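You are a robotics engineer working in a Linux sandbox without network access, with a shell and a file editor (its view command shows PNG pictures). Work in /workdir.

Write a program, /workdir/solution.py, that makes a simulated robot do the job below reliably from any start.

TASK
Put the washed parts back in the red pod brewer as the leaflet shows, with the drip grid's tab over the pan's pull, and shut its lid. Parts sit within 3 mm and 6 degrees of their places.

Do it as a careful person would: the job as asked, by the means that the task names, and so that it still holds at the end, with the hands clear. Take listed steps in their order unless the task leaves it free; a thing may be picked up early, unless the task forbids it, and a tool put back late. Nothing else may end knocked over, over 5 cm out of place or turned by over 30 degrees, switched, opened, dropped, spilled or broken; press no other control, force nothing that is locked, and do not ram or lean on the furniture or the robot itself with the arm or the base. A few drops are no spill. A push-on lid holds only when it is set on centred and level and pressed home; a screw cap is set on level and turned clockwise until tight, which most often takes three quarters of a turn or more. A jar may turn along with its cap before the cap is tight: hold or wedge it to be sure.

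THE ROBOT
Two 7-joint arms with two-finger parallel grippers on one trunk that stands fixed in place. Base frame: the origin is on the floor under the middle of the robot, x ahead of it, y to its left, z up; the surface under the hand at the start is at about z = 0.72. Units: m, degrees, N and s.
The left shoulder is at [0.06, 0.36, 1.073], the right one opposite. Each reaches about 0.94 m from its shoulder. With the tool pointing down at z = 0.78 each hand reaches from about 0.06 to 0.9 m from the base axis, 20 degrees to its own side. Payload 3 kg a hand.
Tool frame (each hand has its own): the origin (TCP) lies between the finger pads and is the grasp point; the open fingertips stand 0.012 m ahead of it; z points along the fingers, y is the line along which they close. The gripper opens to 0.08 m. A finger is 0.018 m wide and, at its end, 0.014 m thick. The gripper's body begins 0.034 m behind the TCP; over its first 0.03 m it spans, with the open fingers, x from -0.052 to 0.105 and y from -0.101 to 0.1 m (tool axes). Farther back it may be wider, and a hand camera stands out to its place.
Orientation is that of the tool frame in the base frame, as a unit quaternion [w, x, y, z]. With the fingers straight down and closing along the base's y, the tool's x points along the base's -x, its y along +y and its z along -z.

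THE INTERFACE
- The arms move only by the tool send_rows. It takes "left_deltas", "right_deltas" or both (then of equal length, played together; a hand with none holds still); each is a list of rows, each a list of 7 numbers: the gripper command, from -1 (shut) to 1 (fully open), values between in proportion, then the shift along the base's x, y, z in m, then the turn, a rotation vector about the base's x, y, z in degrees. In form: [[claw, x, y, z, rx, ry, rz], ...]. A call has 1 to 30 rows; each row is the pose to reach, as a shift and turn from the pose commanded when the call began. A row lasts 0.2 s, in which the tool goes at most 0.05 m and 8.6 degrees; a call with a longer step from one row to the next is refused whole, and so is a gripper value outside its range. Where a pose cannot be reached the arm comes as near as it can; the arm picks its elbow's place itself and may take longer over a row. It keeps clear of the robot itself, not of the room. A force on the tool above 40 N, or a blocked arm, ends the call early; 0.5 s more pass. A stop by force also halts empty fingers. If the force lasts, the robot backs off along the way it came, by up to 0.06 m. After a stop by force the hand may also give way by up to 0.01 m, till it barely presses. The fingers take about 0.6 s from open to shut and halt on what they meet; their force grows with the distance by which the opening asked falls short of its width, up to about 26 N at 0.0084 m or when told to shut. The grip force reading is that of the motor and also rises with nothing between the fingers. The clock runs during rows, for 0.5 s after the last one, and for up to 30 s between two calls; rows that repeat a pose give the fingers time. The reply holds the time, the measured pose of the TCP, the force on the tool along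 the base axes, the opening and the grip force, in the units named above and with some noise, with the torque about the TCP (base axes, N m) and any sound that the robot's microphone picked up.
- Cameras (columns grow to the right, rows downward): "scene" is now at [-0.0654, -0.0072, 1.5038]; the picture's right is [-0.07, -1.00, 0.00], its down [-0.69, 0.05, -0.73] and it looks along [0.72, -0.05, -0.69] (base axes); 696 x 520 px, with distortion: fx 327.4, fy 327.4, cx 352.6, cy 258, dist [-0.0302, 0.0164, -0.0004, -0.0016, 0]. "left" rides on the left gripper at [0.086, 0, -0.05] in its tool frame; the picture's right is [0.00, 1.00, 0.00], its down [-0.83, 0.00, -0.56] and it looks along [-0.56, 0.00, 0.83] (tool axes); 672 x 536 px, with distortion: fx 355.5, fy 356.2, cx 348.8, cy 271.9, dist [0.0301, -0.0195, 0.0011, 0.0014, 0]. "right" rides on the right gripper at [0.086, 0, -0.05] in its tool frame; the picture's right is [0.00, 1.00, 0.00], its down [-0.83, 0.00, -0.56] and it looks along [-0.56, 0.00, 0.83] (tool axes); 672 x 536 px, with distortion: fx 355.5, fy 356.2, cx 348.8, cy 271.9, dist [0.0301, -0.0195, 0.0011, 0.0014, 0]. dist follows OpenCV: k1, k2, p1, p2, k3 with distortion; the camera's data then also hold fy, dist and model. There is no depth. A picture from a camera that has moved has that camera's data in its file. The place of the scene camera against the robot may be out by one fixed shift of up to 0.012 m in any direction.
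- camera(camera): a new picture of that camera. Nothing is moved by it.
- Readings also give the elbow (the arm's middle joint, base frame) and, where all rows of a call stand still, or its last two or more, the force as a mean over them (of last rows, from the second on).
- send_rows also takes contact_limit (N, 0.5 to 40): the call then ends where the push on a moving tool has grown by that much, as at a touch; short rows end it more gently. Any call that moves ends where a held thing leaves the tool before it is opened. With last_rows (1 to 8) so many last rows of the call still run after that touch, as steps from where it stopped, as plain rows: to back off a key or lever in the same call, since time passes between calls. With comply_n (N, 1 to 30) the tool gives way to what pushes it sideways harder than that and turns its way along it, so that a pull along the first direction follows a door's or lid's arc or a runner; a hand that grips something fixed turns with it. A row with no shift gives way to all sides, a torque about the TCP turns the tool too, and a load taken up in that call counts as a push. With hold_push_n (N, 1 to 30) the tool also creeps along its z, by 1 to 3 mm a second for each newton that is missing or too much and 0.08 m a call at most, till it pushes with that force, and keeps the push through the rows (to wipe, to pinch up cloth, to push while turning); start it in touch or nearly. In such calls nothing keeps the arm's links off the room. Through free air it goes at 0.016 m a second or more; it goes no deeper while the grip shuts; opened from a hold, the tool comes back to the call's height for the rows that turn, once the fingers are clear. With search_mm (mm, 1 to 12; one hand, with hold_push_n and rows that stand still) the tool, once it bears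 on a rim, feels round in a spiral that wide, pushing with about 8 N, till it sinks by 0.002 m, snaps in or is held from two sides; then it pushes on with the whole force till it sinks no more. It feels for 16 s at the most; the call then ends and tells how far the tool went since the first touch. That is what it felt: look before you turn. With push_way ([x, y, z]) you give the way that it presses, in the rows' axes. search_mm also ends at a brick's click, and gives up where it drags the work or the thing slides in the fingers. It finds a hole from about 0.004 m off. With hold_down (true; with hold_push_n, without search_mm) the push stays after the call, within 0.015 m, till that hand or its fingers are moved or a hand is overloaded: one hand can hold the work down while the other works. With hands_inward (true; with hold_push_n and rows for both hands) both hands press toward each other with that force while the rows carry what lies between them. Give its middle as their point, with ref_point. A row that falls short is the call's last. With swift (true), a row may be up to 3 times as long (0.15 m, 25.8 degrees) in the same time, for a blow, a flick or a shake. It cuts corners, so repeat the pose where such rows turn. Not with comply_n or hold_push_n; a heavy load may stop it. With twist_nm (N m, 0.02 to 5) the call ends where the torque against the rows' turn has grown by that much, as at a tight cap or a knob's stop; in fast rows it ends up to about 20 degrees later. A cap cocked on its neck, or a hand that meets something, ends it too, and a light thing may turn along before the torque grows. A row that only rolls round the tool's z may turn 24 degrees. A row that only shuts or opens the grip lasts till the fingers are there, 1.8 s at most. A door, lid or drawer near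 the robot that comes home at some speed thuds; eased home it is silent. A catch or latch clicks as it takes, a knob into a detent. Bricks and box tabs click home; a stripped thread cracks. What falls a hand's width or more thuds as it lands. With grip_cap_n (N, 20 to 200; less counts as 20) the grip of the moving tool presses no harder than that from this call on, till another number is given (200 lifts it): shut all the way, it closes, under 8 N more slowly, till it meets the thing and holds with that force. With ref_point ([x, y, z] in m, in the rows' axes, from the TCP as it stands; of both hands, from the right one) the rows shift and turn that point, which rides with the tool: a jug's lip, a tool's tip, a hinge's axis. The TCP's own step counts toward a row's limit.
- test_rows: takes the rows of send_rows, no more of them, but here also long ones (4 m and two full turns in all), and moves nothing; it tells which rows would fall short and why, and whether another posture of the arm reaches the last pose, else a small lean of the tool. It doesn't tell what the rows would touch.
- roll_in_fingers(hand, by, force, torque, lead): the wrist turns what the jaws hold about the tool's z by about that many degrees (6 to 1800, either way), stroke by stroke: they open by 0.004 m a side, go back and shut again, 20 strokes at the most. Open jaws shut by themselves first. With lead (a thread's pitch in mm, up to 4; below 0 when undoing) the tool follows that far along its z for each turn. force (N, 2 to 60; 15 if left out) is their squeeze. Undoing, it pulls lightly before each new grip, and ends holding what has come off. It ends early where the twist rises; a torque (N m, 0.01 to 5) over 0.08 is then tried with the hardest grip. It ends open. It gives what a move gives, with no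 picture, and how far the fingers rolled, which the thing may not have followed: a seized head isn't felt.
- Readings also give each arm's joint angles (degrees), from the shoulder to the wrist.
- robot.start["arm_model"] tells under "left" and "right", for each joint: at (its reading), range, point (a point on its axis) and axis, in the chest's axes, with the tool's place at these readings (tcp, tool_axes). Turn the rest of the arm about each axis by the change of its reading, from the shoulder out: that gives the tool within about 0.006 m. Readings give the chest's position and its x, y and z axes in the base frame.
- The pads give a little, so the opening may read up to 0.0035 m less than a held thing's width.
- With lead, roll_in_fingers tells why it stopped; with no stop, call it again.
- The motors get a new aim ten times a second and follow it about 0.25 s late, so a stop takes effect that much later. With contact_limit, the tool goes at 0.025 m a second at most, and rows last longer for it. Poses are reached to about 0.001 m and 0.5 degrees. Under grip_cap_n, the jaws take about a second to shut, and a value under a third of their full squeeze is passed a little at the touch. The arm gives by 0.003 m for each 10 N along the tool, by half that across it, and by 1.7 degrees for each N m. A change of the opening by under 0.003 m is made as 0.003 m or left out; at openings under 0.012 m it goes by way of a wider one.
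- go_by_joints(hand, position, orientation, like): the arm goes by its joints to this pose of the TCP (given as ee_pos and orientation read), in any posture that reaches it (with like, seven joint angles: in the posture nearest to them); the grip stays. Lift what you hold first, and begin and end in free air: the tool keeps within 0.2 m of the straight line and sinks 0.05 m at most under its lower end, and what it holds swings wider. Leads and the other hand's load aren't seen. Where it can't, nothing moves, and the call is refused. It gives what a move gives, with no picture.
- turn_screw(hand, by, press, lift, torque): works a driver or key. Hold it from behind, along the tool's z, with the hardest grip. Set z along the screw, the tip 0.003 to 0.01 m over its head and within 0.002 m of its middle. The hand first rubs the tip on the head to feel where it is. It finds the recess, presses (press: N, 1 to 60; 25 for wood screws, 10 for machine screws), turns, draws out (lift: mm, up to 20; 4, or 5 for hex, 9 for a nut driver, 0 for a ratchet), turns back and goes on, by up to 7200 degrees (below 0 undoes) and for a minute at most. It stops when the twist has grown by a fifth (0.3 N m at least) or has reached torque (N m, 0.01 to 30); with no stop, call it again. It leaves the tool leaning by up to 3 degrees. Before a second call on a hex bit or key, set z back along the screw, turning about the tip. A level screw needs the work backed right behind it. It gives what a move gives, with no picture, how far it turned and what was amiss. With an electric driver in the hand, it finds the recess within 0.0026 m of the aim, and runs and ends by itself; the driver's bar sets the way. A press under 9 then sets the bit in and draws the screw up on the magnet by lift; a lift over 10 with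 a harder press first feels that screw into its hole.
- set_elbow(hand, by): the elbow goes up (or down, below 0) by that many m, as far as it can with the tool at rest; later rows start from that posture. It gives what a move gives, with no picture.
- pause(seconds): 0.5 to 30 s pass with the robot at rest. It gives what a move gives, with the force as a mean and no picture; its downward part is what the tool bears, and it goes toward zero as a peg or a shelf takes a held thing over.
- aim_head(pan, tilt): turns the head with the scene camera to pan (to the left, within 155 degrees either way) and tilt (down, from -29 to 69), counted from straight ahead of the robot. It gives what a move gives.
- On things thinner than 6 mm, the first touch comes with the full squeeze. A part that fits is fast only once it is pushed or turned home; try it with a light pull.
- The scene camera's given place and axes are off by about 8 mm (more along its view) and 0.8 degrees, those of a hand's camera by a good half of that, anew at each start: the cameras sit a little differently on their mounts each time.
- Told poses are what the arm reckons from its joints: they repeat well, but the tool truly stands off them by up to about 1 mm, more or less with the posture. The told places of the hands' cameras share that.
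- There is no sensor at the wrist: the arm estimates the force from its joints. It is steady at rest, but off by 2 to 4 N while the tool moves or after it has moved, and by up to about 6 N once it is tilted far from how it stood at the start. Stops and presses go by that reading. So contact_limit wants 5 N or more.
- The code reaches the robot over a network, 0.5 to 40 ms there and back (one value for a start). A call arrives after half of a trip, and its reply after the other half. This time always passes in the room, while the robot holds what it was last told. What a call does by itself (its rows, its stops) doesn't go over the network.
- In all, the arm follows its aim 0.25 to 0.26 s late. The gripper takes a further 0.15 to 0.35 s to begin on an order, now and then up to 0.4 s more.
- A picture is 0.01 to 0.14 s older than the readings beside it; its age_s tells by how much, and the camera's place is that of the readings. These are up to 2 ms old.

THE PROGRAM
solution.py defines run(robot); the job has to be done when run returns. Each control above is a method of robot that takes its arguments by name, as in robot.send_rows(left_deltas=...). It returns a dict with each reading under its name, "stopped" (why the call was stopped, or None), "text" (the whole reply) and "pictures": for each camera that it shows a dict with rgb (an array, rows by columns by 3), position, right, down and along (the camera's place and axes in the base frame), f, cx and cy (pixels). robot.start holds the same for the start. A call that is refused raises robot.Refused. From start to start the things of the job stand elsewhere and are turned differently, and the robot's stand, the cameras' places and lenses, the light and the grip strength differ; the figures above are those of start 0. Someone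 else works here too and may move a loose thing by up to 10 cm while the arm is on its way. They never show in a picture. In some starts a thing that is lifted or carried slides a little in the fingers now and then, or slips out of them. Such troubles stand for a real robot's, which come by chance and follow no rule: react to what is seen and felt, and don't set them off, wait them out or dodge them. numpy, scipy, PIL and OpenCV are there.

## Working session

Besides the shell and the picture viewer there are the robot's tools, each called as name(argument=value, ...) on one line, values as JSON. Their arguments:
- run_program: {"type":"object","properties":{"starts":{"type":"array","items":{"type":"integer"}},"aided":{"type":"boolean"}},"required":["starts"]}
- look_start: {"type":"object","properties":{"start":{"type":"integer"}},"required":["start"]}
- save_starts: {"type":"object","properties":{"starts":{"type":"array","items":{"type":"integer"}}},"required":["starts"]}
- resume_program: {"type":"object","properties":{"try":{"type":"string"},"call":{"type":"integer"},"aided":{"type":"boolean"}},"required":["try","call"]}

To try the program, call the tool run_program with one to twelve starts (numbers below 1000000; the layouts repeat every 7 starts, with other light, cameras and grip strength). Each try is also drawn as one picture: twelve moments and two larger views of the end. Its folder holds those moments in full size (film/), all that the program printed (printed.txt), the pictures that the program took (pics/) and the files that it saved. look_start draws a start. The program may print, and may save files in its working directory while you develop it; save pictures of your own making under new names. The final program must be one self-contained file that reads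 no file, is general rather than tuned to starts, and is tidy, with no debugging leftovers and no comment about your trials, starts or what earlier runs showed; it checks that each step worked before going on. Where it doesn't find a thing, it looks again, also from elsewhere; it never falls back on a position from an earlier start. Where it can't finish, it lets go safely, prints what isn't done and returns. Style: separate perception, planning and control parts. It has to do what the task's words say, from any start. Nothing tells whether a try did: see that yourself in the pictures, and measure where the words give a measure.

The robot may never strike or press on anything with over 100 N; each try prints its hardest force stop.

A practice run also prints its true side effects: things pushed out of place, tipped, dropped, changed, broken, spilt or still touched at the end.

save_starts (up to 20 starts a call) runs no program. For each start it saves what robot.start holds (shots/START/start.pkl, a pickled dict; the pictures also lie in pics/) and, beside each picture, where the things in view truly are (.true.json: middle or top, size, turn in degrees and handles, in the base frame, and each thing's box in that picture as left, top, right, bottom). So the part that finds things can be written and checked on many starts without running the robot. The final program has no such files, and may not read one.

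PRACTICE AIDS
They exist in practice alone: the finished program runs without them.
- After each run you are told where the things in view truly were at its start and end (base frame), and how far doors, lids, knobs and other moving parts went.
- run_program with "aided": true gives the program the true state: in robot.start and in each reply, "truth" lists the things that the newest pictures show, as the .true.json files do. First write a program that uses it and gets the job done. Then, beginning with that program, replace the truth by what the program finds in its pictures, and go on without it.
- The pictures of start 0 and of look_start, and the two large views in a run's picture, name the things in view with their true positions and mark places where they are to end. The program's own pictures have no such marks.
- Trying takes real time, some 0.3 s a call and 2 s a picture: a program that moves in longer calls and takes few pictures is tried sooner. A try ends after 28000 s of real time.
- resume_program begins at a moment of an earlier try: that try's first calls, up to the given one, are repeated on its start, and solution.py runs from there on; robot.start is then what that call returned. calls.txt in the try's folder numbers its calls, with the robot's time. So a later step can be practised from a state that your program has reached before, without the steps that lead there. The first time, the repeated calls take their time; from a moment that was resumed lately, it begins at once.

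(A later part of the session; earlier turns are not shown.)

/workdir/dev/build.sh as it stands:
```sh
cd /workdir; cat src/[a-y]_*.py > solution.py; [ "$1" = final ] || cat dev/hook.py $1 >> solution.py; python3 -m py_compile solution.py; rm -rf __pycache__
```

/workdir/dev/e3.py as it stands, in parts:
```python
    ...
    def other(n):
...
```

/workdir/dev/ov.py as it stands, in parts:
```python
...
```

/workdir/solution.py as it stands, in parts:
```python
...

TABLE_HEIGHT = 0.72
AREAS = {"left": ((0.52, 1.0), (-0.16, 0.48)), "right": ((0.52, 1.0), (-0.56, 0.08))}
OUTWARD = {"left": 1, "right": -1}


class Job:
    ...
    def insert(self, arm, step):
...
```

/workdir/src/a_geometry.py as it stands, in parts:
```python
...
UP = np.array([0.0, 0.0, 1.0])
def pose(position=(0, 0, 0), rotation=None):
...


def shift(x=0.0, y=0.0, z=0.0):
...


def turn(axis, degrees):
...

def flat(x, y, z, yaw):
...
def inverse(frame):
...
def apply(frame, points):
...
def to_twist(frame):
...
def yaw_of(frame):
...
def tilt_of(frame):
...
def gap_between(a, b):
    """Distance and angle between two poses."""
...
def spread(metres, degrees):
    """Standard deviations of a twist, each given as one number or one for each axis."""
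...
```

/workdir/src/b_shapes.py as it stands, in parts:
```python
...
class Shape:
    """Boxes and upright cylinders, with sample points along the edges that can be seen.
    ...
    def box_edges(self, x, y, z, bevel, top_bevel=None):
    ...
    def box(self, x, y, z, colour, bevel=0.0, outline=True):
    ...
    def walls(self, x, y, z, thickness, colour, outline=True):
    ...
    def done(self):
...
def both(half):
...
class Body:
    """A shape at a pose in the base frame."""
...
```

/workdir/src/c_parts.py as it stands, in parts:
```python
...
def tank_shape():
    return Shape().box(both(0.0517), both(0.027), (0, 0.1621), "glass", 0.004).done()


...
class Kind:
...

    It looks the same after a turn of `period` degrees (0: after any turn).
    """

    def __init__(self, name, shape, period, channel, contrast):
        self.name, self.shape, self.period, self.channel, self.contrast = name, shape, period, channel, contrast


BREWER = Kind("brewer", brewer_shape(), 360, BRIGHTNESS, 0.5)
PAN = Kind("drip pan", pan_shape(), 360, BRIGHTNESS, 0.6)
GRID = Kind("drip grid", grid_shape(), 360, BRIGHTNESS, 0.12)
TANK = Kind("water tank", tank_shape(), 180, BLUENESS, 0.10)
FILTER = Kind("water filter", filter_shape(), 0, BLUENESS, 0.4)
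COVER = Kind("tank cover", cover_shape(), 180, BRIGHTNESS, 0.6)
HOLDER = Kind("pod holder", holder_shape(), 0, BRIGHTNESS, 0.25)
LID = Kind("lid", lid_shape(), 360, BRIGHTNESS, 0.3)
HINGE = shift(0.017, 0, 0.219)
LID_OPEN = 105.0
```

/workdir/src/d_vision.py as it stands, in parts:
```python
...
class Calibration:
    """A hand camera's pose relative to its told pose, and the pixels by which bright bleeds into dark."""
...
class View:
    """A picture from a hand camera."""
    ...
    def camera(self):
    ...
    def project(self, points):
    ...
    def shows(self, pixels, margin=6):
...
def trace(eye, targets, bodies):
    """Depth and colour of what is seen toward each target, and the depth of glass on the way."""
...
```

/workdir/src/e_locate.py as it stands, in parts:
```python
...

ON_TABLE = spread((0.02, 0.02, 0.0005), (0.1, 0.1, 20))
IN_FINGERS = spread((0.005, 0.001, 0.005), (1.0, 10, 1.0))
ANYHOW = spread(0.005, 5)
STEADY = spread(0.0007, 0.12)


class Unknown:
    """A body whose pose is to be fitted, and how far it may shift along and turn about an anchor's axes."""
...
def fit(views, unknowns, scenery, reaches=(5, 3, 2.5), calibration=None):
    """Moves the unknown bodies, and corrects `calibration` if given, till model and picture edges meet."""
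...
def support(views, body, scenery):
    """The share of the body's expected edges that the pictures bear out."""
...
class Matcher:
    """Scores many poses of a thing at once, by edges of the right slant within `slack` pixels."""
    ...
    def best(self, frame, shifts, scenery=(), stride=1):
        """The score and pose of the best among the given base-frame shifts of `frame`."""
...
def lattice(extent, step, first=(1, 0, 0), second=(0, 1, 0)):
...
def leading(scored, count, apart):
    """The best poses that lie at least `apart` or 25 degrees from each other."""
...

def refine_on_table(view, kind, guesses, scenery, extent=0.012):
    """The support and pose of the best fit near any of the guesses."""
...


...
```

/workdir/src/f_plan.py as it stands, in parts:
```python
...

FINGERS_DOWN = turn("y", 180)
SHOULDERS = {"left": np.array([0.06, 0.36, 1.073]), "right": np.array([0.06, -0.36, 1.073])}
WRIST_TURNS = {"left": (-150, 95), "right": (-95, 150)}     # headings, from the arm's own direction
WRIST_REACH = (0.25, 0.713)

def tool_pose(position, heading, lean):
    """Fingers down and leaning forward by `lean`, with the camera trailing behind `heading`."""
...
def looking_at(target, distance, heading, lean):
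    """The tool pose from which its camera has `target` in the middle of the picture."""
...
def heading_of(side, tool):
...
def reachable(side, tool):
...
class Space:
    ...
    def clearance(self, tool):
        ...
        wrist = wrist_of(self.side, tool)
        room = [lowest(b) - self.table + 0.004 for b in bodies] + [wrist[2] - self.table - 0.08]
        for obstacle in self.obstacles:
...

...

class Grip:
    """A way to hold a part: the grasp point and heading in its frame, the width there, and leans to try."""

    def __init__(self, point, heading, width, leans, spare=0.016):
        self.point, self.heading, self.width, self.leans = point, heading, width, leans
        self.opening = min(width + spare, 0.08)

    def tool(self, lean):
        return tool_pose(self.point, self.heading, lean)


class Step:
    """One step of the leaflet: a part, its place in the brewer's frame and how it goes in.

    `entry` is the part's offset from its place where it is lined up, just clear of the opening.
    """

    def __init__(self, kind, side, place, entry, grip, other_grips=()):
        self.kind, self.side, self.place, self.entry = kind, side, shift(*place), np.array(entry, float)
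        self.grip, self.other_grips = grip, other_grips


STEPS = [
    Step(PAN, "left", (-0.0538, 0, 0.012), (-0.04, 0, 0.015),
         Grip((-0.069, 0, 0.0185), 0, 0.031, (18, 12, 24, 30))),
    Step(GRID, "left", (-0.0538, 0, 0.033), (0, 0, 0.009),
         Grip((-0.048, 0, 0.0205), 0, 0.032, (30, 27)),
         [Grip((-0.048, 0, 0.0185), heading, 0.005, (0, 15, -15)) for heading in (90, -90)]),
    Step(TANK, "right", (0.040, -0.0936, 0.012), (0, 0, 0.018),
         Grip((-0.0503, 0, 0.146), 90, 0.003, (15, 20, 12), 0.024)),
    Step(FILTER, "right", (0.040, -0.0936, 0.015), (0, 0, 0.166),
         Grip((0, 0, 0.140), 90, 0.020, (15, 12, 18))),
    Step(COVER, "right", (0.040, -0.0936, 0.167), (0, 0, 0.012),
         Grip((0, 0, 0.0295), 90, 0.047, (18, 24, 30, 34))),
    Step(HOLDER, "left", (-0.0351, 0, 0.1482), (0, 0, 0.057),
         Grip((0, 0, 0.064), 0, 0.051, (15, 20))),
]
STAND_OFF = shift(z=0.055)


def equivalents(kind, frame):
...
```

View /workdir/dev/m.png

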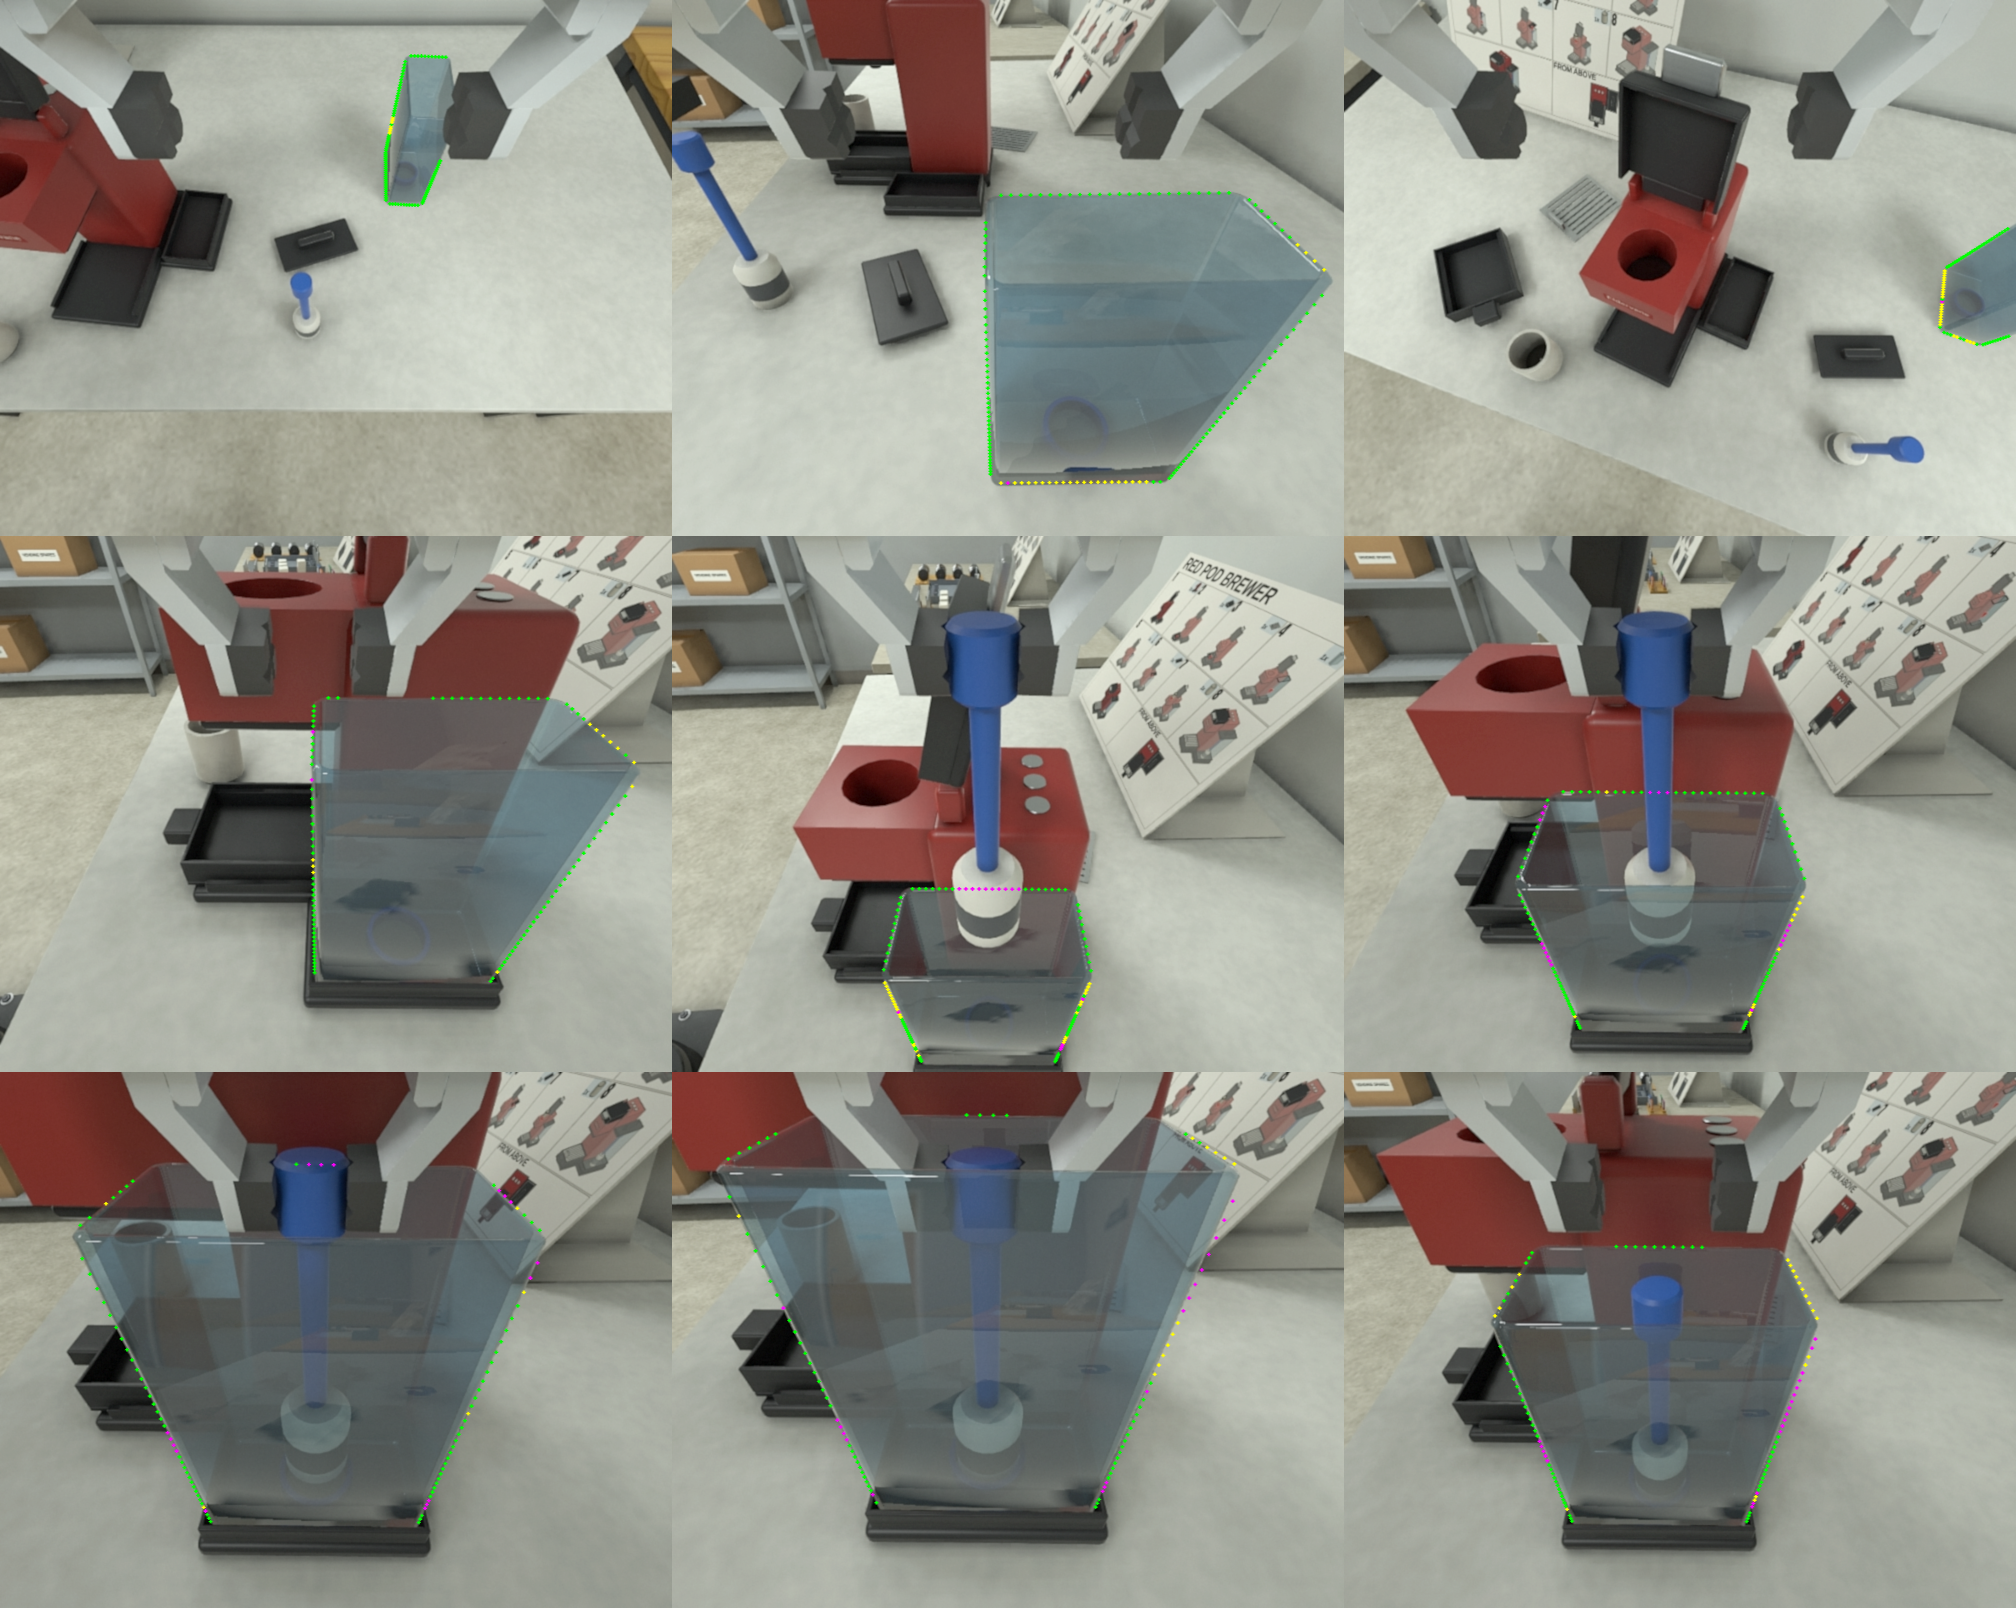

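```bash
cd /workdir && cp -r src dev/src_v1 && python3 - <<'E'
p='src/c_parts.py'; s=open(p).read()
s=s.replace('''    return Shape().box(both(0.0517), both(0.027), (0, 0.1621), "glass", 0.004).done()
''','''    x, y, z = both(0.0519), both(0.0268), (0, 0.1602)
    shape = Shape().box_edges(x, y, z, 0.004, 0.0015).walls(x, y, z, 0.003, "glass", outline=False)
    return shape.box(x, y, (0, 0.004), "glass", outline=False).done()
''')
s=s.replace('''    It looks the same after a turn of `period` degrees (0: after any turn).
    """

    def __init__(self, name, shape, period, channel, contrast):
        self.name, self.shape, self.period, self.channel, self.contrast = name, shape, period, channel, contrast
''','''    It looks the same after a turn of `period` degrees (0: after any turn).
    """

    def __init__(self, name, shape, period, channel, contrast):
        self.name, self.shape, self.period, self.channel, self.contrast = name, shape, period, channel, contrast
        self.middle = (shape.low.min(axis=0) + shape.high.max(axis=0)) / 2
''')
open(p,'w').write(s)

p='src/e_locate.py'; s=open(p).read()
s=s.replace('''IN_FINGERS = spread((0.005, 0.001, 0.005), (1.0, 10, 1.0))
ANYHOW = spread(0.005, 5)
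STEADY = spread(0.0007, 0.12)
''','''IN_PLACE = spread((0.0006, 0.0006, 0.0001), (0.05, 0.05, 0.5))
IN_FINGERS = spread((0.005, 0.001, 0.005), (1.0, 10, 1.0))
AS_GRIPPED = spread((0.0005, 0.0007, 0.0003), (0.15, 0.2, 0.7))
ANYHOW = spread(0.004, 3)
STEADY = spread(0.0007, 0.12)
''')
s=s[:s.index('def refine_on_table')]+'''def fitted(views, kind, frame, sigma, scenery, anchor=None, reaches=(6, 4, 3, 2.5)):
    """The support and pose of one thing, fitted from a guess."""
    body = Body(kind.shape, frame)
    fit(views, [Unknown(body, sigma, anchor)], scenery, reaches)
    return support(views, body, scenery), body.frame


def best_of(results):
    return max(results, key=lambda result: result[0], default=(0.0, None))


def overlaps(kind, frame, scenery):
    points = apply(frame, kind.middle + 0.8 * (kind.shape.point[::4] - kind.middle))
    return any(np.mean(b.shape.distance(apply(inverse(b.frame), points)) == 0) > 0.03 for b in scenery)


def refine_on_table(view, kind, guesses, scenery, extent=0.012):
    """The support and pose of the best fit near any of the guesses."""
    matcher, results = Matcher(view, kind, 2), []
    for guess in guesses:
        anchor = pose(guess[:3, 3])
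        turns = np.arange(-9, 10, 3) if kind.period else [0]
        scored = [matcher.best(anchor @ turn("z", a) @ inverse(anchor) @ guess, lattice(extent, 0.002), scenery)
                  for a in turns]
        results += [fitted([view], kind, f, ON_TABLE, scenery, pose(f[:3, 3])) for f in leading(scored, 2, 0.005)]
    return best_of(r for r in results if not overlaps(kind, r[1], scenery))


def find_on_table(view, kind, height, scenery, area):
    """Searches the part of the table in `area` (x and y limits) for an upright thing."""
    matcher, cell = Matcher(view, kind, 4), 0.08
    stride = len(kind.shape.point) // 350 + 1
    yaws = np.arange(-kind.period / 2, kind.period / 2, 12) if kind.period else [0]
    scored = []
    for x, y in itertools.product(*(np.arange(low + cell / 2, high + cell / 2, cell) for low, high in area)):
        if view.shows(view.project(np.array([x, y, height])), -20):
            scored += [matcher.best(flat(x, y, height, yaw), lattice(cell / 2, 0.008), (), stride) for yaw in yaws]
    scored = [entry for entry in sorted(scored, key=lambda entry: -entry[0])[:80]
              if not overlaps(kind, entry[1], scenery)]
    return refine_on_table(view, kind, leading(scored, 5, 0.02), scenery)


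def find_in_fingers(view, kind, hold, scenery):
    """The support and pose of a part that has slid or turned between the pads."""
    matcher = Matcher(view, kind, 2)
    shifts = lattice(0.012, 0.001, view.tool[:3, 0], view.tool[:3, 2])
    scored = [matcher.best(view.tool @ turn("y", a) @ hold, shifts, scenery) for a in np.arange(-30, 30.1, 1.5)]
    guesses = [view.tool @ hold] + leading(scored, 3, 0.003)
    return best_of(fitted([view], kind, frame, IN_FINGERS, scenery, view.tool) for frame in guesses)


def share_in_sight(view, body, scenery):
    """Roughly how much of a body is within the picture and not hidden."""
    points = apply(body.frame, body.shape.point[::6])
    eye = view.camera[:3, 3]
    depth, _, glass = trace(eye, points, [view.fingers, *(b for b in scenery if b is not body)])
    free = np.minimum(depth, glass) > np.linalg.norm(points - eye, axis=1)
    return float(np.mean(free & view.shows(view.project(points))))


class Scene:
    """What is known of the table and the things on it."""

    def __init__(self):
        self.table = TABLE_HEIGHT
        self.brewer = None          # its pose
        self.lid = LID_OPEN         # its angle
        self.loose = {}             # the poses of parts that lie about
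        self.seated = {}            # the poses of parts in the brewer, in the brewer's frame

    def frame(self, kind):
        if kind is BREWER:
            return self.brewer
        if kind is LID:
            return self.brewer @ HINGE @ turn("y", self.lid)
        return self.brewer @ self.seated[kind] if kind in self.seated else self.loose[kind]

    def bodies(self, *without):
        kinds = [BREWER, LID, *self.seated, *self.loose] if self.brewer is not None else []
        return [Body(kind.shape, self.frame(kind)) for kind in kinds if kind not in without]

    def steady_brewer(self, view, extra=()):
        """Ties the brewer's pose to this view, which takes out the arm's own small errors."""
        quality, frame = fitted([view], BREWER, self.brewer, STEADY, self.bodies(BREWER) + list(extra), None, (4, 2.5))
        if quality > 0.5:
            self.brewer = frame
        return quality

    def spot(self, view, kind, area):
        """Looks for a loose part within `area`; returns whether it is there."""
        quality, frame = find_on_table(view, kind, self.table, self.bodies(kind), area)
        if quality > CERTAIN:
            self.loose[kind] = frame
        return quality > CERTAIN

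    def follow(self, view, kind):
        """Measures a loose part afresh, also if it has been moved; returns whether it was found."""
        quality, frame = refine_on_table(view, kind, [self.loose[kind]], self.bodies(kind))
        if quality > CERTAIN:
            self.loose[kind] = frame
            return True
        return self.spot(view, kind, [(c - 0.12, c + 0.12) for c in self.loose[kind][:2, 3]])

    def review(self, view, *without):
        """Follows those loose parts that the view should show and does not."""
        for kind in [k for k in self.loose if k not in without]:
            body, others = Body(kind.shape, self.loose[kind]), self.bodies(kind)
            if share_in_sight(view, body, others) > 0.7 and support([view], body, others) < 0.3:
                self.follow(view, kind)


'''
s=s.replace('''ON_TABLE = spread(''','''TABLE_HEIGHT = 0.72
CERTAIN = 0.7       # the support from which a thing counts as found

# How far a guessed pose may be out, along and about each axis.
ON_TABLE = spread(''')
open(p,'w').write(s)

p='src/f_plan.py'; s=open(p).read()
s=s[:s.index('class Grip:')]+'''class Grip:
    """A way to hold a part: the tool's pose in the part's frame, and the width between the pads."""

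    def __init__(self, tool, width, spare):
        self.tool, self.width, self.opening = tool, width, min(width + spare, 0.08)


def fan(point, headings, leans, width, spare=0.016):
    """Grips at one point of a part, the preferred ones first."""
    return [Grip(tool_pose(point, heading, lean), width, spare) for lean in leans for heading in headings]


class Step:
    """One step of the leaflet.

    The part belongs at `place` in the frame of `parent`. It goes there along `way`, offsets from
    its place: it is carried to the first and lined up at the second. From `snug` above its place
    it may need a push, on the point `top` with the fingers `apart`. It is put in with one of
    `grips`; `other_grips` only serve to move it to where one of those can be had.
    """

    def __init__(self, kind, side, parent, place, way, grips, other_grips, snug=0.0, top=None, apart=0.0):
        self.kind, self.side, self.parent, self.place, self.way = kind, side, parent, shift(*place), way
        self.grips, self.other_grips = grips, other_grips
        self.snug, self.top, self.apart = snug, top, apart


ANY_LEAN = (0, 15, -15, 30, -30, 45, -45)
STEPS = [
    Step(PAN, "left", BREWER, (-0.0538, 0, 0.012),
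         [(-0.04, 0, 0.027), (-0.04, 0, 0.015), (-0.04, 0, 0.0005), (0.001, 0, 0.0003)],
         fan((-0.069, 0, 0.0175), [0], (18, 12, 24), 0.031),
         fan((-0.069, 0, 0.0175), [0, 180], ANY_LEAN, 0.031)
         + fan((0, 0.045, 0.022), (90, -90), ANY_LEAN, 0.004, 0.02)
         + fan((0, -0.045, 0.022), (90, -90), ANY_LEAN, 0.004, 0.02)),
    Step(GRID, "left", PAN, (0, 0, 0.021), [(-0.015, 0, 0.02), (0, 0, 0.009), (0, 0, -0.001)],
         fan((-0.048, 0, 0.0195), [0], (28, 25), 0.032),
         fan((-0.048, 0, 0.0185), (90, -90), ANY_LEAN, 0.005) + fan((-0.048, 0, 0.0195), (0, 180), ANY_LEAN, 0.032)),
    Step(TANK, "right", BREWER, (0.040, -0.0936, 0.012), [(0, 0, 0.03), (0, 0, 0.018), (0, 0, -0.001)],
         fan((-0.0504, 0, 0.146), [90], (15, 20, 12), 0.003, 0.024),
         fan((0, 0, 0.146), [0], ANY_LEAN, 0.054) + fan((-0.0504, 0, 0.146), (90, -90), ANY_LEAN[:5], 0.003, 0.024)),
    Step(FILTER, "right", TANK, (0, 0, 0.004), [(0, 0, 0.178), (0, 0, 0.166), (0, 0, 0.06), (0, 0, 0.003)],
         fan((0, 0, 0.139), [90], (15, 12, 18), 0.020),
         fan((0, 0, 0.139), [90], ANY_LEAN, 0.020), 0.007, (0, 0, 0.1461)),
    Step(COVER, "right", TANK, (0, 0, 0.1532), [(0, 0, 0.024), (0, 0, 0.012), (0, 0, -0.001)],
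         fan((0, 0, 0.0285), [90], (18, 24, 30), 0.047),
         fan((0, 0, 0.0285), [90], ANY_LEAN, 0.047) + fan((0, 0, 0.027), [0], ANY_LEAN, 0.011), 0.004, (0, 0, 0.027)),
    Step(HOLDER, "left", BREWER, (-0.0351, 0, 0.1482), [(0, 0, 0.069), (0, 0, 0.057), (0, 0, 0.008)],
         fan((0, 0, 0.060), [0], (15, 20), 0.051),
         fan((0, 0, 0.055), [0], ANY_LEAN, 0.051), 0.012, (0, 0, 0.0641), 0.036),
]
STAND_OFF = 0.055


def backed(tool, distance):
    return tool @ shift(z=-distance)


def equivalents(kind, frame):
    """The frames that describe the same part in the same place."""
    return [frame @ turn("z", a) for a in np.arange(0, 360, kind.period or 15)]


def room_for(side, grip, frame, obstacles, table):
    """The clearance of the open hand on its way to a grip."""
    space, tool = Space(side, grip.opening, obstacles, table), frame @ grip.tool
    room = np.inf
    for distance in (0, STAND_OFF, STAND_OFF / 2):
        room = min(room, space.clearance(backed(tool, distance)) if room > 0 else room)
    return room


def feasible_grips(side, kind, frame, grips, obstacles, table):
    """The grips that the hand has room for, as (grip, part frame), the best ones first."""
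    options = []
    for (rank, grip), same in itertools.product(enumerate(grips), equivalents(kind, frame)):
        room = room_for(side, grip, same, obstacles, table)
        if room > 0.004:
            awkward = abs(heading_of(side, same @ grip.tool) - yaw_of(grips[0].tool @ FINGERS_DOWN) / 2)
            options.append((min(room, 0.012) - 0.002 * rank / len(grips) - 2e-5 * awkward, grip, same))
    return [option[1:] for option in sorted(options, key=lambda option: -option[0])]


def free_spots(side, brewer, obstacles, table):
    """Places beside the brewer to set a part down, the roomiest first."""
    spots = np.array([(max(brewer[0, 3], 0.68) + x, brewer[1, 3] + OUTWARD[side] * y, table + 0.01)
                      for x in (0, -0.04, 0.04, 0.08) for y in (0.26, 0.22, 0.30, 0.34, 0.38, 0.18)])
    room = np.min([b.shape.distance(apply(inverse(b.frame), spots)) for b in obstacles], axis=0)
    return [spots[i] - 0.01 * UP for i in np.argsort(-np.minimum(room, 0.14), kind="stable")]


def setting_down(step, side, grip, scene):
    """An upright pose at which `grip` can leave the part for a grip that puts it in, or None."""
    obstacles = scene.bodies(step.kind)
    for spot, yaw in itertools.product(free_spots(step.side, scene.brewer, obstacles, scene.table)[:6], YAWS):
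        frame = flat(*spot, yaw)
        if (reachable(side, frame @ grip.tool)
                and min(distance_between(Body(step.kind.shape, frame), b) for b in obstacles) > 0.02
                and room_for(side, grip, frame, obstacles, scene.table) > 0.004
                and feasible_grips(step.side, step.kind, frame, step.grips[:1], obstacles, scene.table)):
            return frame
    return None


class Transfer:
    """A hand's grip on a part at `frame`, and where it sets the part down (None: in its place)."""

    def __init__(self, side, grip, frame, stop=None):
        self.side, self.grip, self.frame, self.stop = side, grip, frame, stop
        self.tool = frame @ grip.tool


def plan_transfer(step, scene):
    """Takes the part straight to its place if a grip allows, else to a better spot on the table."""
    frame, obstacles = scene.loose[step.kind], scene.bodies(step.kind)
    for grip, same in feasible_grips(step.side, step.kind, frame, step.grips, obstacles, scene.table):
        return Transfer(step.side, grip, same)
    for side in sorted(OUTWARD, key=lambda name: name != step.side):
        for grip, same in feasible_grips(side, step.kind, frame, step.other_grips, obstacles, scene.table)[:12]:
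            stop = setting_down(step, side, grip, scene)
            if stop is not None:
                return Transfer(side, grip, same, stop)
    return None


'''
s=s.replace('''FINGERS_DOWN = turn("y", 180)
''','''FINGERS_DOWN = turn("y", 180)
OUTWARD = {"left": 1, "right": -1}
YAWS = (0, -20, 20, -45, 45, -70, 70, -90, 90, -115, 115, -135, 135, -160, 160, 180)
''')
s=s.replace("room = [lowest(b) - self.table + 0.004 for b in bodies]","room = [lowest(b) - self.table + 0.003 for b in bodies]")
open(p,'w').write(s)
E
cat > src/g_control.py <<'E'
# ======================================================================================
# Control
# ======================================================================================

class Trouble(Exception):
    """Something did not go as planned."""


class Dropped(Trouble):
    """The held part has left the fingers."""


class Arm:
    """One arm with its gripper and camera."""

    def __init__(self, robot, side):
        self.robot, self.side = robot, side
        self.calibration = Calibration()
        self._read(robot.start)
        self.claw = float(np.clip(self.gap / 0.04 - 1, -1, 1))

    def _read(self, reply):
        w, x, y, z = reply[f"{self.side}_orientation"]
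        self.tool = pose(reply[f"{self.side}_ee_pos"], Rotation.from_quat([x, y, z, w]).as_matrix())
        self.gap = reply[f"{self.side}_finger_gap"]
        self.force = np.array(reply[f"{self.side}_contact_force"])
        return reply

    def _send(self, poses, **limits):
        """Plays tool poses as rows; returns why the call stopped, if it did."""
        rows = []
        for target in poses:
            turned = Rotation.from_matrix(target[:3, :3] @ self.tool[:3, :3].T).as_rotvec(degrees=True)
            rows.append([float(v) for v in (self.claw, *(target[:3, 3] - self.tool[:3, 3]), *turned)])
        try:
            stopped = self._read(self.robot.send_rows(**{f"{self.side}_deltas": rows}, **limits))["stopped"]
        except self.robot.Refused as refusal:
            raise Trouble(f"a move was refused: {refusal}") from None
        if stopped and "left the tool" in stopped:
            raise Dropped("the part slipped out of the fingers")
        return stopped

    def look(self):
        picture = self.robot.camera(camera=self.side)["pictures"][self.side]
        view = View(picture, self.gap, self.calibration)
        self.tool = view.tool
        return view

    def set_opening(self, width):
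        self.claw = float(np.clip(width / 0.04 - 1, -1, 1))
        self._send([self.tool] * 4)

    def move(self, target, pace=1.0):
        """Goes straight through free air, easing in and out."""
        for _ in range(3):
            distance, angle = span(self.side, self.tool, target)
            count = int(max(distance / 0.028, angle / 5) / pace) + 2
            if count > 28:
                self.move(between(self.side, self.tool, target, [0.5])[0], pace)
                return self.move(target, pace)
            shares = (1 - np.cos(np.linspace(0, np.pi, count + 1)[1:])) / 2
            stopped = self._send(between(self.side, self.tool, target, [*shares, 1]))
            if stopped:
                raise Trouble(f"the {self.side} arm stopped: {stopped}")
            distance, angle = gap_between(self.tool, target)
            if distance < 0.003 and angle < 1.5:
                return None
        raise Trouble(f"the {self.side} arm fell short")

    def feel(self, offset, limit=6.0):
        """Shifts slowly by `offset`, slowest at the end; returns whether it met something."""
        length = np.linalg.norm(offset)
        count = int(np.clip(length / 0.0028, 2, 28))
        shares = 1 - np.linspace(1, 0, count + 1)[1:] ** 1.4
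        steps = [pose(np.asarray(offset) * share) @ self.tool for share in shares]
        return bool(self._send(steps + steps[-1:], contact_limit=limit))

    def press(self, direction, force):
        """From a touch, pushes with `force` for two seconds."""
        self._send([self.tool] * 10, hold_push_n=force, push_way=[float(v) for v in direction])


E
cat > src/h_job.py <<'E'
# ======================================================================================
# The job
# ======================================================================================

TABLE_AREA = ((0.52, 1.02), (-0.6, 0.52))
LOOKOUTS = ((0.58, 0.26, 1.09, 0, -8), (0.60, 0.40, 1.06, -15, 0), (0.70, 0.26, 1.10, -45, -5), (0.52, 0.10, 1.12, 0, -14))
NUDGES = [(0, 0), (0, 0)] + [(r * np.cos(a), r * np.sin(a)) for r, first in ((0.0012, 0), (0.002, np.pi / 4))
                             for a in first + np.array([0, 2, 1, 3]) * np.pi / 2]


def lookout(side, x, y, z, heading, lean):
    return tool_pose((x, y * OUTWARD[side], z), heading * OUTWARD[side], lean)


class Load:
    """A part in the fingers: its pose in the tool frame as gripped, and as last measured."""

    def __init__(self, kind, grip, hold):
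        self.kind, self.grip, self.gripped, self.hold = kind, grip, hold, hold


class Job:
    def __init__(self, robot):
        self.arms = {side: Arm(robot, side) for side in OUTWARD}
        self.scene = Scene()
        self.load = None

    # Getting about

    def space(self, arm):
        load = Body(self.load.kind.shape, self.load.hold) if self.load else None
        return Space(arm.side, arm.gap, self.scene.bodies(), self.scene.table, load)

    def travel(self, arm, goal):
        way = self.space(arm).route(arm.tool, goal)
        if way is None:
            raise Trouble(f"the {arm.side} arm has no free way")
        for waypoint in way:
            arm.move(waypoint, 0.7 if self.load else 1.0)

    def park(self, arm):
        home = lookout(arm.side, 0.44, 0.40, 1.08, -30, 0)
        if gap_between(arm.tool, home)[0] > 0.01:
            self.travel(arm, home)

    def take_turn(self, side):
        """Parks the other arm and returns this one."""
        self.park(next(arm for arm in self.arms.values() if arm.side != side))
        return self.arms[side]

    # Finding things

    def survey(self, side):
        """Finds the brewer, and calibrates the hand's camera on it from several sides."""
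        arm, scene = self.take_turn(side), self.scene
        arm.set_opening(0.08)
        self.travel(arm, lookout(side, *LOOKOUTS[0]))
        views = [arm.look()]
        if scene.brewer is None:
            quality, scene.brewer = find_on_table(views[0], BREWER, scene.table, [], ((0.58, 0.86), (-0.2, 0.16)))
            print('brewer', quality)
        for distance, heading, lean in ((0.33, -80, 8), (0.30, -45, 28), (0.33, 0, 12), (0.40, -25, -8)):
            heading = yaw_of(scene.brewer) + heading * OUTWARD[side]
            self.travel(arm, looking_at(apply(scene.brewer, (0, 0, 0.11)), distance, heading, lean))
            views.append(arm.look())
        brewer = Body(BREWER.shape, scene.brewer)
        unknown = Unknown(brewer, spread((0.02, 0.02, 0.003), (0.1, 0.1, 5)))
        fit(views, [unknown], scene.bodies(BREWER), (18, 12, 8, 5, 3, 2.5), arm.calibration)
        scene.brewer, scene.table = brewer.frame, brewer.frame[2, 3]
        print('calib', [round(support([v], brewer, scene.bodies(BREWER)), 2) for v in views], np.round(to_twist(arm.calibration.error) * F, 2), round(arm.calibration.bleed, 2))
        for step in STEPS:
            if step.side == side:
                scene.spot(views[0], step.kind, TABLE_AREA)

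    def search(self, step):
        """Looks for a part from one lookout after the other."""
        for side in sorted(OUTWARD, key=lambda name: name != step.side):
            arm = self.take_turn(side)
            arm.set_opening(0.08)
            for place in LOOKOUTS:
                self.travel(arm, lookout(side, *place))
                view = arm.look()
                self.scene.review(view, step.kind)
                if self.scene.spot(view, step.kind, TABLE_AREA):
                    return
        raise Trouble(f"the {step.kind.name} is nowhere to be seen")

    def still_there(self, arm, kind, tolerance):
        """Measures the part that the hand is about to take; returns whether it is where it was."""
        before, view = self.scene.loose[kind], arm.look()
        self.scene.review(view, kind)
        if not self.scene.follow(view, kind):
            del self.scene.loose[kind]
            raise Trouble(f"the {kind.name} is no longer where it was")
        distance, angle = gap_between(before, self.scene.loose[kind])
        return distance < tolerance and angle < 6

    # Handling parts

    def pick(self, kind, transfer):
        arm, scene, grip = self.take_turn(transfer.side), self.scene, transfer.grip
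        scene.loose[kind] = transfer.frame
        above = backed(transfer.tool, STAND_OFF)
        self.travel(arm, shift(z=max(scene.table + 0.19 - above[2, 3], 0.03)) @ above)
        arm.set_opening(grip.opening)
        if not self.still_there(arm, kind, 0.01):
            raise Trouble(f"the {kind.name} has been moved")
        self.travel(arm, backed(scene.loose[kind] @ grip.tool, STAND_OFF))
        if not self.still_there(arm, kind, 0.005):
            raise Trouble(f"the {kind.name} has been moved")
        tool = scene.loose[kind] @ grip.tool
        arm.move(backed(tool, 0.03))
        if arm.feel(tool[:3, 3] - arm.tool[:3, 3]):
            raise Trouble(f"the fingers met something at the {kind.name}")
        arm.set_opening(0)
        print('gap', arm.gap, grip.width)
        if not -0.0035 < arm.gap - grip.width < 0.005 or arm.gap < 0.001:
            arm.set_opening(grip.opening)
            raise Trouble(f"the fingers missed the {kind.name}")
        self.load = Load(kind, grip, inverse(arm.tool) @ scene.loose.pop(kind))
        arm.move(shift(z=0.02) @ arm.tool, 0.4)
        self.measure(arm)
        self.load.gripped = self.load.hold

    def measure(self, arm):
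        """Measures the held part and the brewer in a new picture; returns the part's pose."""
        load, scenery, view = self.load, self.scene.bodies(), arm.look()
        quality, frame = fitted([view], load.kind, view.tool @ load.gripped, AS_GRIPPED, scenery, view.tool)
        q0 = quality
        if quality < 0.85:
            better, slid = find_in_fingers(view, load.kind, load.gripped, scenery)
            if better > max(quality + 0.12, 0.5):
                quality, frame, load.gripped = better, slid, inverse(view.tool) @ slid
        if quality > 0.4:
            load.hold = inverse(view.tool) @ frame
        qb = self.scene.steady_brewer(view, [Body(load.kind.shape, frame)])
        print('held', round(q0, 2), round(quality, 2), 'brewer', round(qb, 2), 'hold', np.round(to_twist(load.hold @ load.grip.tool) * F, 1), 'at', np.round(to_twist(inverse(self.scene.brewer) @ view.tool @ load.hold) * F, 1))
        return view.tool @ load.hold

    def let_go(self, arm):
        """Opens the fingers and draws back; returns the pose in which the part was left."""
        load, self.load = self.load, None
        frame = arm.tool @ load.hold
        arm.set_opening(load.grip.opening - 0.003)
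        arm.move(backed(arm.tool, STAND_OFF), 0.5)
        return frame

    def set_down(self, arm, frame):
        kind = self.load.kind
        self.travel(arm, shift(z=0.02) @ frame @ inverse(self.load.hold))
        self.measure(arm)
        arm.move(shift(z=0.012) @ frame @ inverse(self.load.hold))
        arm.feel(-0.0125 * UP)
        self.let_go(arm)
        self.scene.loose[kind] = frame

    def place_of(self, step, offset=(0, 0, 0)):
        return self.scene.frame(step.parent) @ shift(*offset) @ step.place

    def line_up(self, arm, step, offset):
        """Brings the held part to an offset from its place, by sight."""
        for _ in range(5):
            frame = self.measure(arm)
            goal = self.place_of(step, offset)
            error = to_twist(inverse(goal) @ frame)
            askew = np.degrees(np.linalg.norm(error[3:] if step.kind.period else error[3:5])) > 0.5
            if not askew and np.linalg.norm(error[:2]) < 0.0004 and abs(error[2]) < 0.0012:
                return
            self.check_hold(arm, step)
            arm.move(goal @ inverse(self.load.hold) if askew else pose(goal[:3, 3] - frame[:3, 3]) @ arm.tool, 0.5)

    def check_hold(self, arm, step):
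        """Makes sure that the hand still fits to the brewer, as the part now sits in the fingers."""
        space = Space(arm.side, arm.gap, self.scene.bodies(), self.scene.table)
        if min(space.clearance(self.place_of(step, o) @ inverse(self.load.hold)) for o in step.way[1:]) < 0.0005:
            raise Trouble(f"the {step.kind.name} has turned too far in the fingers")

    def put_in(self, arm, step):
        self.check_hold(arm, step)
        self.travel(arm, self.place_of(step, step.way[0]) @ inverse(self.load.hold))
        for nudge in NUDGES:
            way = np.array(step.way[1:]) + (*nudge, 0)
            self.line_up(arm, step, way[0])
            trail = []
            for offset in way[1:]:
                trail.append(arm.tool)
                met = arm.feel(self.place_of(step, offset)[:3, 3] - (arm.tool @ self.load.hold)[:3, 3])
                error = to_twist(inverse(self.place_of(step)) @ self.measure(arm))
                print('stage', offset * 1e3, met, arm.force, np.round(error * F, 1))
                if met:
                    break
            if (np.linalg.norm(error[:2]) < 0.003 and error[2] < step.snug + 0.0015
                    and np.degrees(np.linalg.norm(error[3:5])) < 2.5):
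                self.let_go(arm)
                self.scene.seated[step.kind] = inverse(self.scene.brewer) @ self.place_of(step)
                return
            for waypoint in reversed(trail):
                arm.move(waypoint, 0.3)
        raise Trouble(f"the {step.kind.name} does not go in")

    def tamp(self, arm, step):
        """Pushes a part home with the fingertips; returns how far above its place it stays."""
        tips = step.grips[0].tool[:3, :3]
        edge = np.array([0.009, 0, 0.012])
        tool = self.place_of(step) @ pose(step.top - tips @ edge, tips)
        arm.set_opening(step.apart)
        arm.move(shift(z=step.snug + 0.008) @ tool)
        arm.feel(-(step.snug + 0.010) * UP)
        print('tamp touch', (arm.tool[2, 3] - tool[2, 3]) * 1e3, arm.force)
        for force in (12, 20, 30):
            arm.press(-UP, force)
            excess = arm.tool[2, 3] - tool[2, 3]
            print('tamp', force, excess * 1e3, arm.force)
        arm.move(shift(z=0.015) @ arm.tool, 0.5)
        arm.move(backed(arm.tool, 0.03))
        arm.set_opening(0.06)

    def confirm(self, arm, step):
        kind, scene = step.kind, self.scene
        views = [arm.look()]
        scene.steady_brewer(views[0])
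        quality, frame = fitted(views, kind, self.place_of(step), ANYHOW, scene.bodies(kind))
        print('placed', kind.name, round(quality, 2), np.round(to_twist(inverse(self.place_of(step)) @ frame) * F, 1))
        quality, frame = fitted(views, kind, self.place_of(step), IN_PLACE, scene.bodies(kind))
        print('   flat', round(quality, 2), np.round(to_twist(inverse(self.place_of(step)) @ frame) * F, 1))
        scene.seated[kind] = inverse(scene.brewer) @ frame

    def attempt(self, step):
        if step.kind not in self.scene.loose:
            self.search(step)
        transfer = plan_transfer(step, self.scene)
        if transfer is None:
            del self.scene.loose[step.kind]
            raise Trouble(f"no hand can get at the {step.kind.name}")
        self.pick(step.kind, transfer)
        arm = self.arms[transfer.side]
        if transfer.stop is not None:
            return self.set_down(arm, transfer.stop)
        self.put_in(arm, step)
        if step.top:
            self.tamp(arm, step)
        self.confirm(arm, step)

    def recover(self, step, trouble):
        for arm in self.arms.values():
            if self.load and arm.claw == -1 and isinstance(trouble, Dropped):
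                self.load = None
            if arm.tool[2, 3] < 1.0:
                arm.move(backed(arm.tool, 0.04), 0.5)
                if self.load:
                    self.set_down(arm, flat(*free_spots(arm.side, self.scene.brewer, self.scene.bodies(), self.scene.table)[0], 0))

    def run(self):
        for arm in self.arms.values():
            arm.move(shift(z=max(0, 1.09 - arm.tool[2, 3])) @ arm.tool)
        self.survey("right")
        self.survey("left")
        for step in STEPS:
            for _ in range(6):
                try:
                    self.attempt(step)
                except Trouble as trouble:
                    print('TROUBLE', step.kind.name, trouble)
                    self.recover(step, trouble)
                    if 'nowhere' in str(trouble):
                        break
                if step.kind in self.scene.seated:
                    break
            else:
                break
            if step.kind not in self.scene.seated:
                break
        for arm in self.arms.values():
            self.park(arm)


def run(robot):
    Job(robot).run()


E
cat > dev/hook.py <<'E'
# ---- development only ----
import pickle as _pk, builtins as _bi, time as _tm
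np.set_printoptions(suppress=True, linewidth=200, precision=2)
F=np.array([1e3]*3+[57.296]*3)
_n=[0]; _look=Arm.look; _JOB=[None]; _init=Job.__init__; _T=[0]
def _newinit(self,robot): _init(self,robot); _JOB[0]=self
Job.__init__=_newinit
def _newlook(self):
    v=_look(self); _n[0]+=1; J=_JOB[0]; S=J.scene
    B={k.name:S.frame(k) for k in ([BREWER,LID,*S.seated,*S.loose] if S.brewer is not None else [])}
    if J.load: B[J.load.kind.name]=v.tool@J.load.hold
    _pk.dump(dict(rgb=np.round(v.rgb*255).astype(np.uint8),position=v.told[:3,3],right=v.told[:3,0],down=v.told[:3,1],along=v.told[:3,2],f=v.focal[0],fy=v.focal[1],cx=v.centre[0],cy=v.centre[1],dist=v.lens,gap=self.gap,side=self.side,error=self.calibration.error,bleed=self.calibration.bleed,table=S.table,bodies=B,seated=[k.name for k in S.seated],load=J.load and J.load.kind.name),open(f'v{_n[0]:03d}.pkl','wb'))
    _bi.print(f'[v{_n[0]} t={_T[0]:.0f}]',end=' '); return v
Arm.look=_newlook
_rd=Arm._read
def _newread(self,reply):
    _T[0]=reply['time_s']
    if reply.get('stopped') and 'as much as was asked' not in str(reply['stopped']) : _bi.print('<<stop',_T[0],reply['stopped'][:110],'at',np.round(reply[self.side+'_ee_pos'],3).tolist(),'>>')
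    snd=[l for l in reply.get('text','').split('\n') if 'sound' in l or 'heard' in l]
    if snd: _bi.print('<<',_T[0],snd,'>>')
    return _rd(self,reply)
Arm._read=_newread
def _wrap(name,show):
    f=globals()[name]
    def g(*a,**k):
        t=_tm.process_time(); r=f(*a,**k); show(r,_tm.process_time()-t,*a,**k); return r
    globals()[name]=g
def _fr(f): return None if f is None else f'({f[0,3]:.4f},{f[1,3]:.4f},{f[2,3]:.4f}) yaw {yaw_of(f):.1f} tilt {tilt_of(f):.0f}'
_wrap('find_on_table',lambda r,t,v,k,*a,**kw:_bi.print(f'find {k.name} {r[0]:.2f} {_fr(r[1])} {t:.1f}s'))
_wrap('plan_transfer',lambda r,t,step,scene:_bi.print(f'\nPLAN {step.kind.name} at {_fr(scene.loose[step.kind])}:',r and (r.side,f'w {r.grip.width} heading {heading_of(r.side,r.tool):.0f} lean {180-tilt_of(r.tool):.0f} stop',_fr(r.stop)),f'{t:.1f}s'))
_follow=Scene.follow
def _newfollow(self,view,kind):
    b=self.loose[kind]; r=_follow(self,view,kind)
    _bi.print('follow',kind.name,r,f'{support([view],Body(kind.shape,self.loose[kind]),self.bodies(kind)):.2f}',np.round(to_twist(inverse(b)@self.loose[kind])*F,1)[[0,1,2,5]]); return r
Scene.follow=_newfollow
E
bash dev/build.sh; python3 - <<'E'
import sys; sys.path.insert(0,'/workdir/dev')
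from ov import *
sc=Scene(); 
for yaw,x,y in ((-12,.73,.01),(19,.67,-.05),(19,.73,.01),(-12,.67,-.05)):
  sc=Scene(); sc.brewer=flat(x,y,.72,yaw)
  for st in STEPS:
    out=[]
    for g in st.grips:
        sp=Space(st.side,g.width,sc.bodies(),.72); sp2=Space(st.side,g.opening-.003,sc.bodies(),.72)
        fr=lambda o: sc.frame(st.parent)@shift(*o)@st.place
        out.append([round(1e3*sp.clearance(fr(o)@g.tool),1) for o in st.way]+[round(1e3*sp2.clearance(fr(st.way[-1])@g.tool),1), round(1e3*Space(st.side,g.opening,[],.72).clearance(flat(.7,.25*OUTWARD[st.side],.72,0)@g.tool),1)])
    print(yaw,st.kind.name,[list(map(float,o)) for o in out]); sc.seated[st.kind]=inverse(sc.brewer)@fr((0,0,0))
E
```

```text
-12 drip pan [[30.0, 30.0, 18.8, 10.4, 10.4, 6.3], [30.0, 30.0, 19.4, 9.8, 9.8, 6.9], [30.0, 30.0, 18.4, 11.2, 11.2, 5.9]]
-12 drip grid [[18.9, 9.5, 1.4, 1.4, 7.7], [16.2, 7.3, 0.9, 0.9, 7.8]]
-12 water tank [[9.9, 10.8, 14.7, 14.7, 135.1], [15.0, 15.1, 18.9, 18.9, 134.6], [7.0, 8.1, 11.9, 11.9, 135.4]]
-12 water filter [[30.0, 30.0, 9.9, 8.3, 6.3, 128.1], [30.0, 30.0, 7.0, 9.1, 6.6, 128.4], [30.0, 30.0, 13.0, 7.3, 6.0, 127.8]]
-12 tank cover [[13.0, 13.0, 13.0, 8.6, 17.3], [19.3, 19.3, 13.4, 8.3, 16.9], [26.0, 22.5, 13.3, 8.2, 16.6]]
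-12 pod holder [[27.1, 20.5, 2.6, 2.6, 49.1], [30.0, 26.4, 2.1, 2.1, 48.6]]
19 drip pan [[30.0, 30.0, 18.8, 10.4, 10.4, 6.3], [30.0, 30.0, 19.4, 9.8, 9.8, 6.9], [30.0, 30.0, 18.4, 11.2, 11.2, 5.9]]
19 drip grid [[18.9, 9.5, 1.4, 1.4, 7.7], [16.2, 7.3, 0.9, 0.9, 7.8]]
19 water tank [[9.9, 10.8, 14.7, 14.7, 135.1], [15.0, 15.1, 18.9, 18.9, 134.6], [7.0, 8.1, 11.9, 11.9, 135.4]]
19 water filter [[30.0, 30.0, 9.9, 8.3, 6.3, 128.1], [30.0, 30.0, 7.0, 9.1, 6.6, 128.4], [30.0, 30.0, 13.0, 7.3, 6.0, 127.8]]
19 tank cover [[13.0, 13.0, 13.0, 8.6, 17.3], [19.3, 19.3, 13.4, 8.3, 16.9], [26.0, 22.5, 13.3, 8.2, 16.6]]
19 pod holder [[27.1, 20.5, 2.6, 2.6, 49.1], [30.0, 26.4, 2.1, 2.1, 48.6]]
19 drip pan [[30.0, 30.0, 18.8, 10.4, 10.4, 6.3], [30.0, 30.0, 19.4, 9.8, 9.8, 6.9], [30.0, 30.0, 18.4, 11.2, 11.2, 5.9]]
19 drip grid [[18.9, 9.5, 1.4, 1.4, 7.7], [16.2, 7.3, 0.9, 0.9, 7.8]]
19 water tank [[9.9, 10.8, 14.7, 14.7, 135.1], [15.0, 15.1, 18.9, 18.9, 134.6], [7.0, 8.1, 11.9, 11.9, 135.4]]
19 water filter [[-1000.0, -1000.0, 9.9, 8.3, 6.3, 128.1], [-1000.0, -1000.0, 7.0, 9.1, 6.6, 128.4], [-1000.0, -1000.0, 13.0, 7.3, 6.0, 127.8]]
19 tank cover [[13.0, 13.0, 13.0, 8.6, 17.3], [19.3, 19.3, 13.4, 8.3, 16.9], [26.0, 22.5, 13.3, 8.2, 16.6]]
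19 pod holder [[27.1, 20.5, 2.6, 2.6, 49.1], [30.0, 26.4, 2.1, 2.1, 48.6]]
-12 drip pan [[30.0, 30.0, 18.8, 10.4, 10.4, 6.3], [30.0, 30.0, 19.4, 9.8, 9.8, 6.9], [30.0, 30.0, 18.4, 11.2, 11.2, 5.9]]
-12 drip grid [[18.9, 9.5, 1.4, 1.4, 7.7], [16.2, 7.3, 0.9, 0.9, 7.8]]
-12 water tank [[9.9, 10.8, 14.7, 14.7, 135.1], [15.0, 15.1, 18.9, 18.9, 134.6], [7.0, 8.1, 11.9, 11.9, 135.4]]
-12 water filter [[30.0, 30.0, 9.9, 8.3, 6.3, 128.1], [30.0, 30.0, 7.0, 9.1, 6.6, 128.4], [30.0, 30.0, 13.0, 7.3, 6.0, 127.8]]
-12 tank cover [[13.0, 13.0, 13.0, 8.6, 17.3], [19.3, 19.3, 13.4, 8.3, 16.9], [26.0, 22.5, 13.3, 8.2, 16.6]]
-12 pod holder [[27.1, 20.5, 2.6, 2.6, 49.1], [30.0, 26.4, 2.1, 2.1, 48.6]]
```

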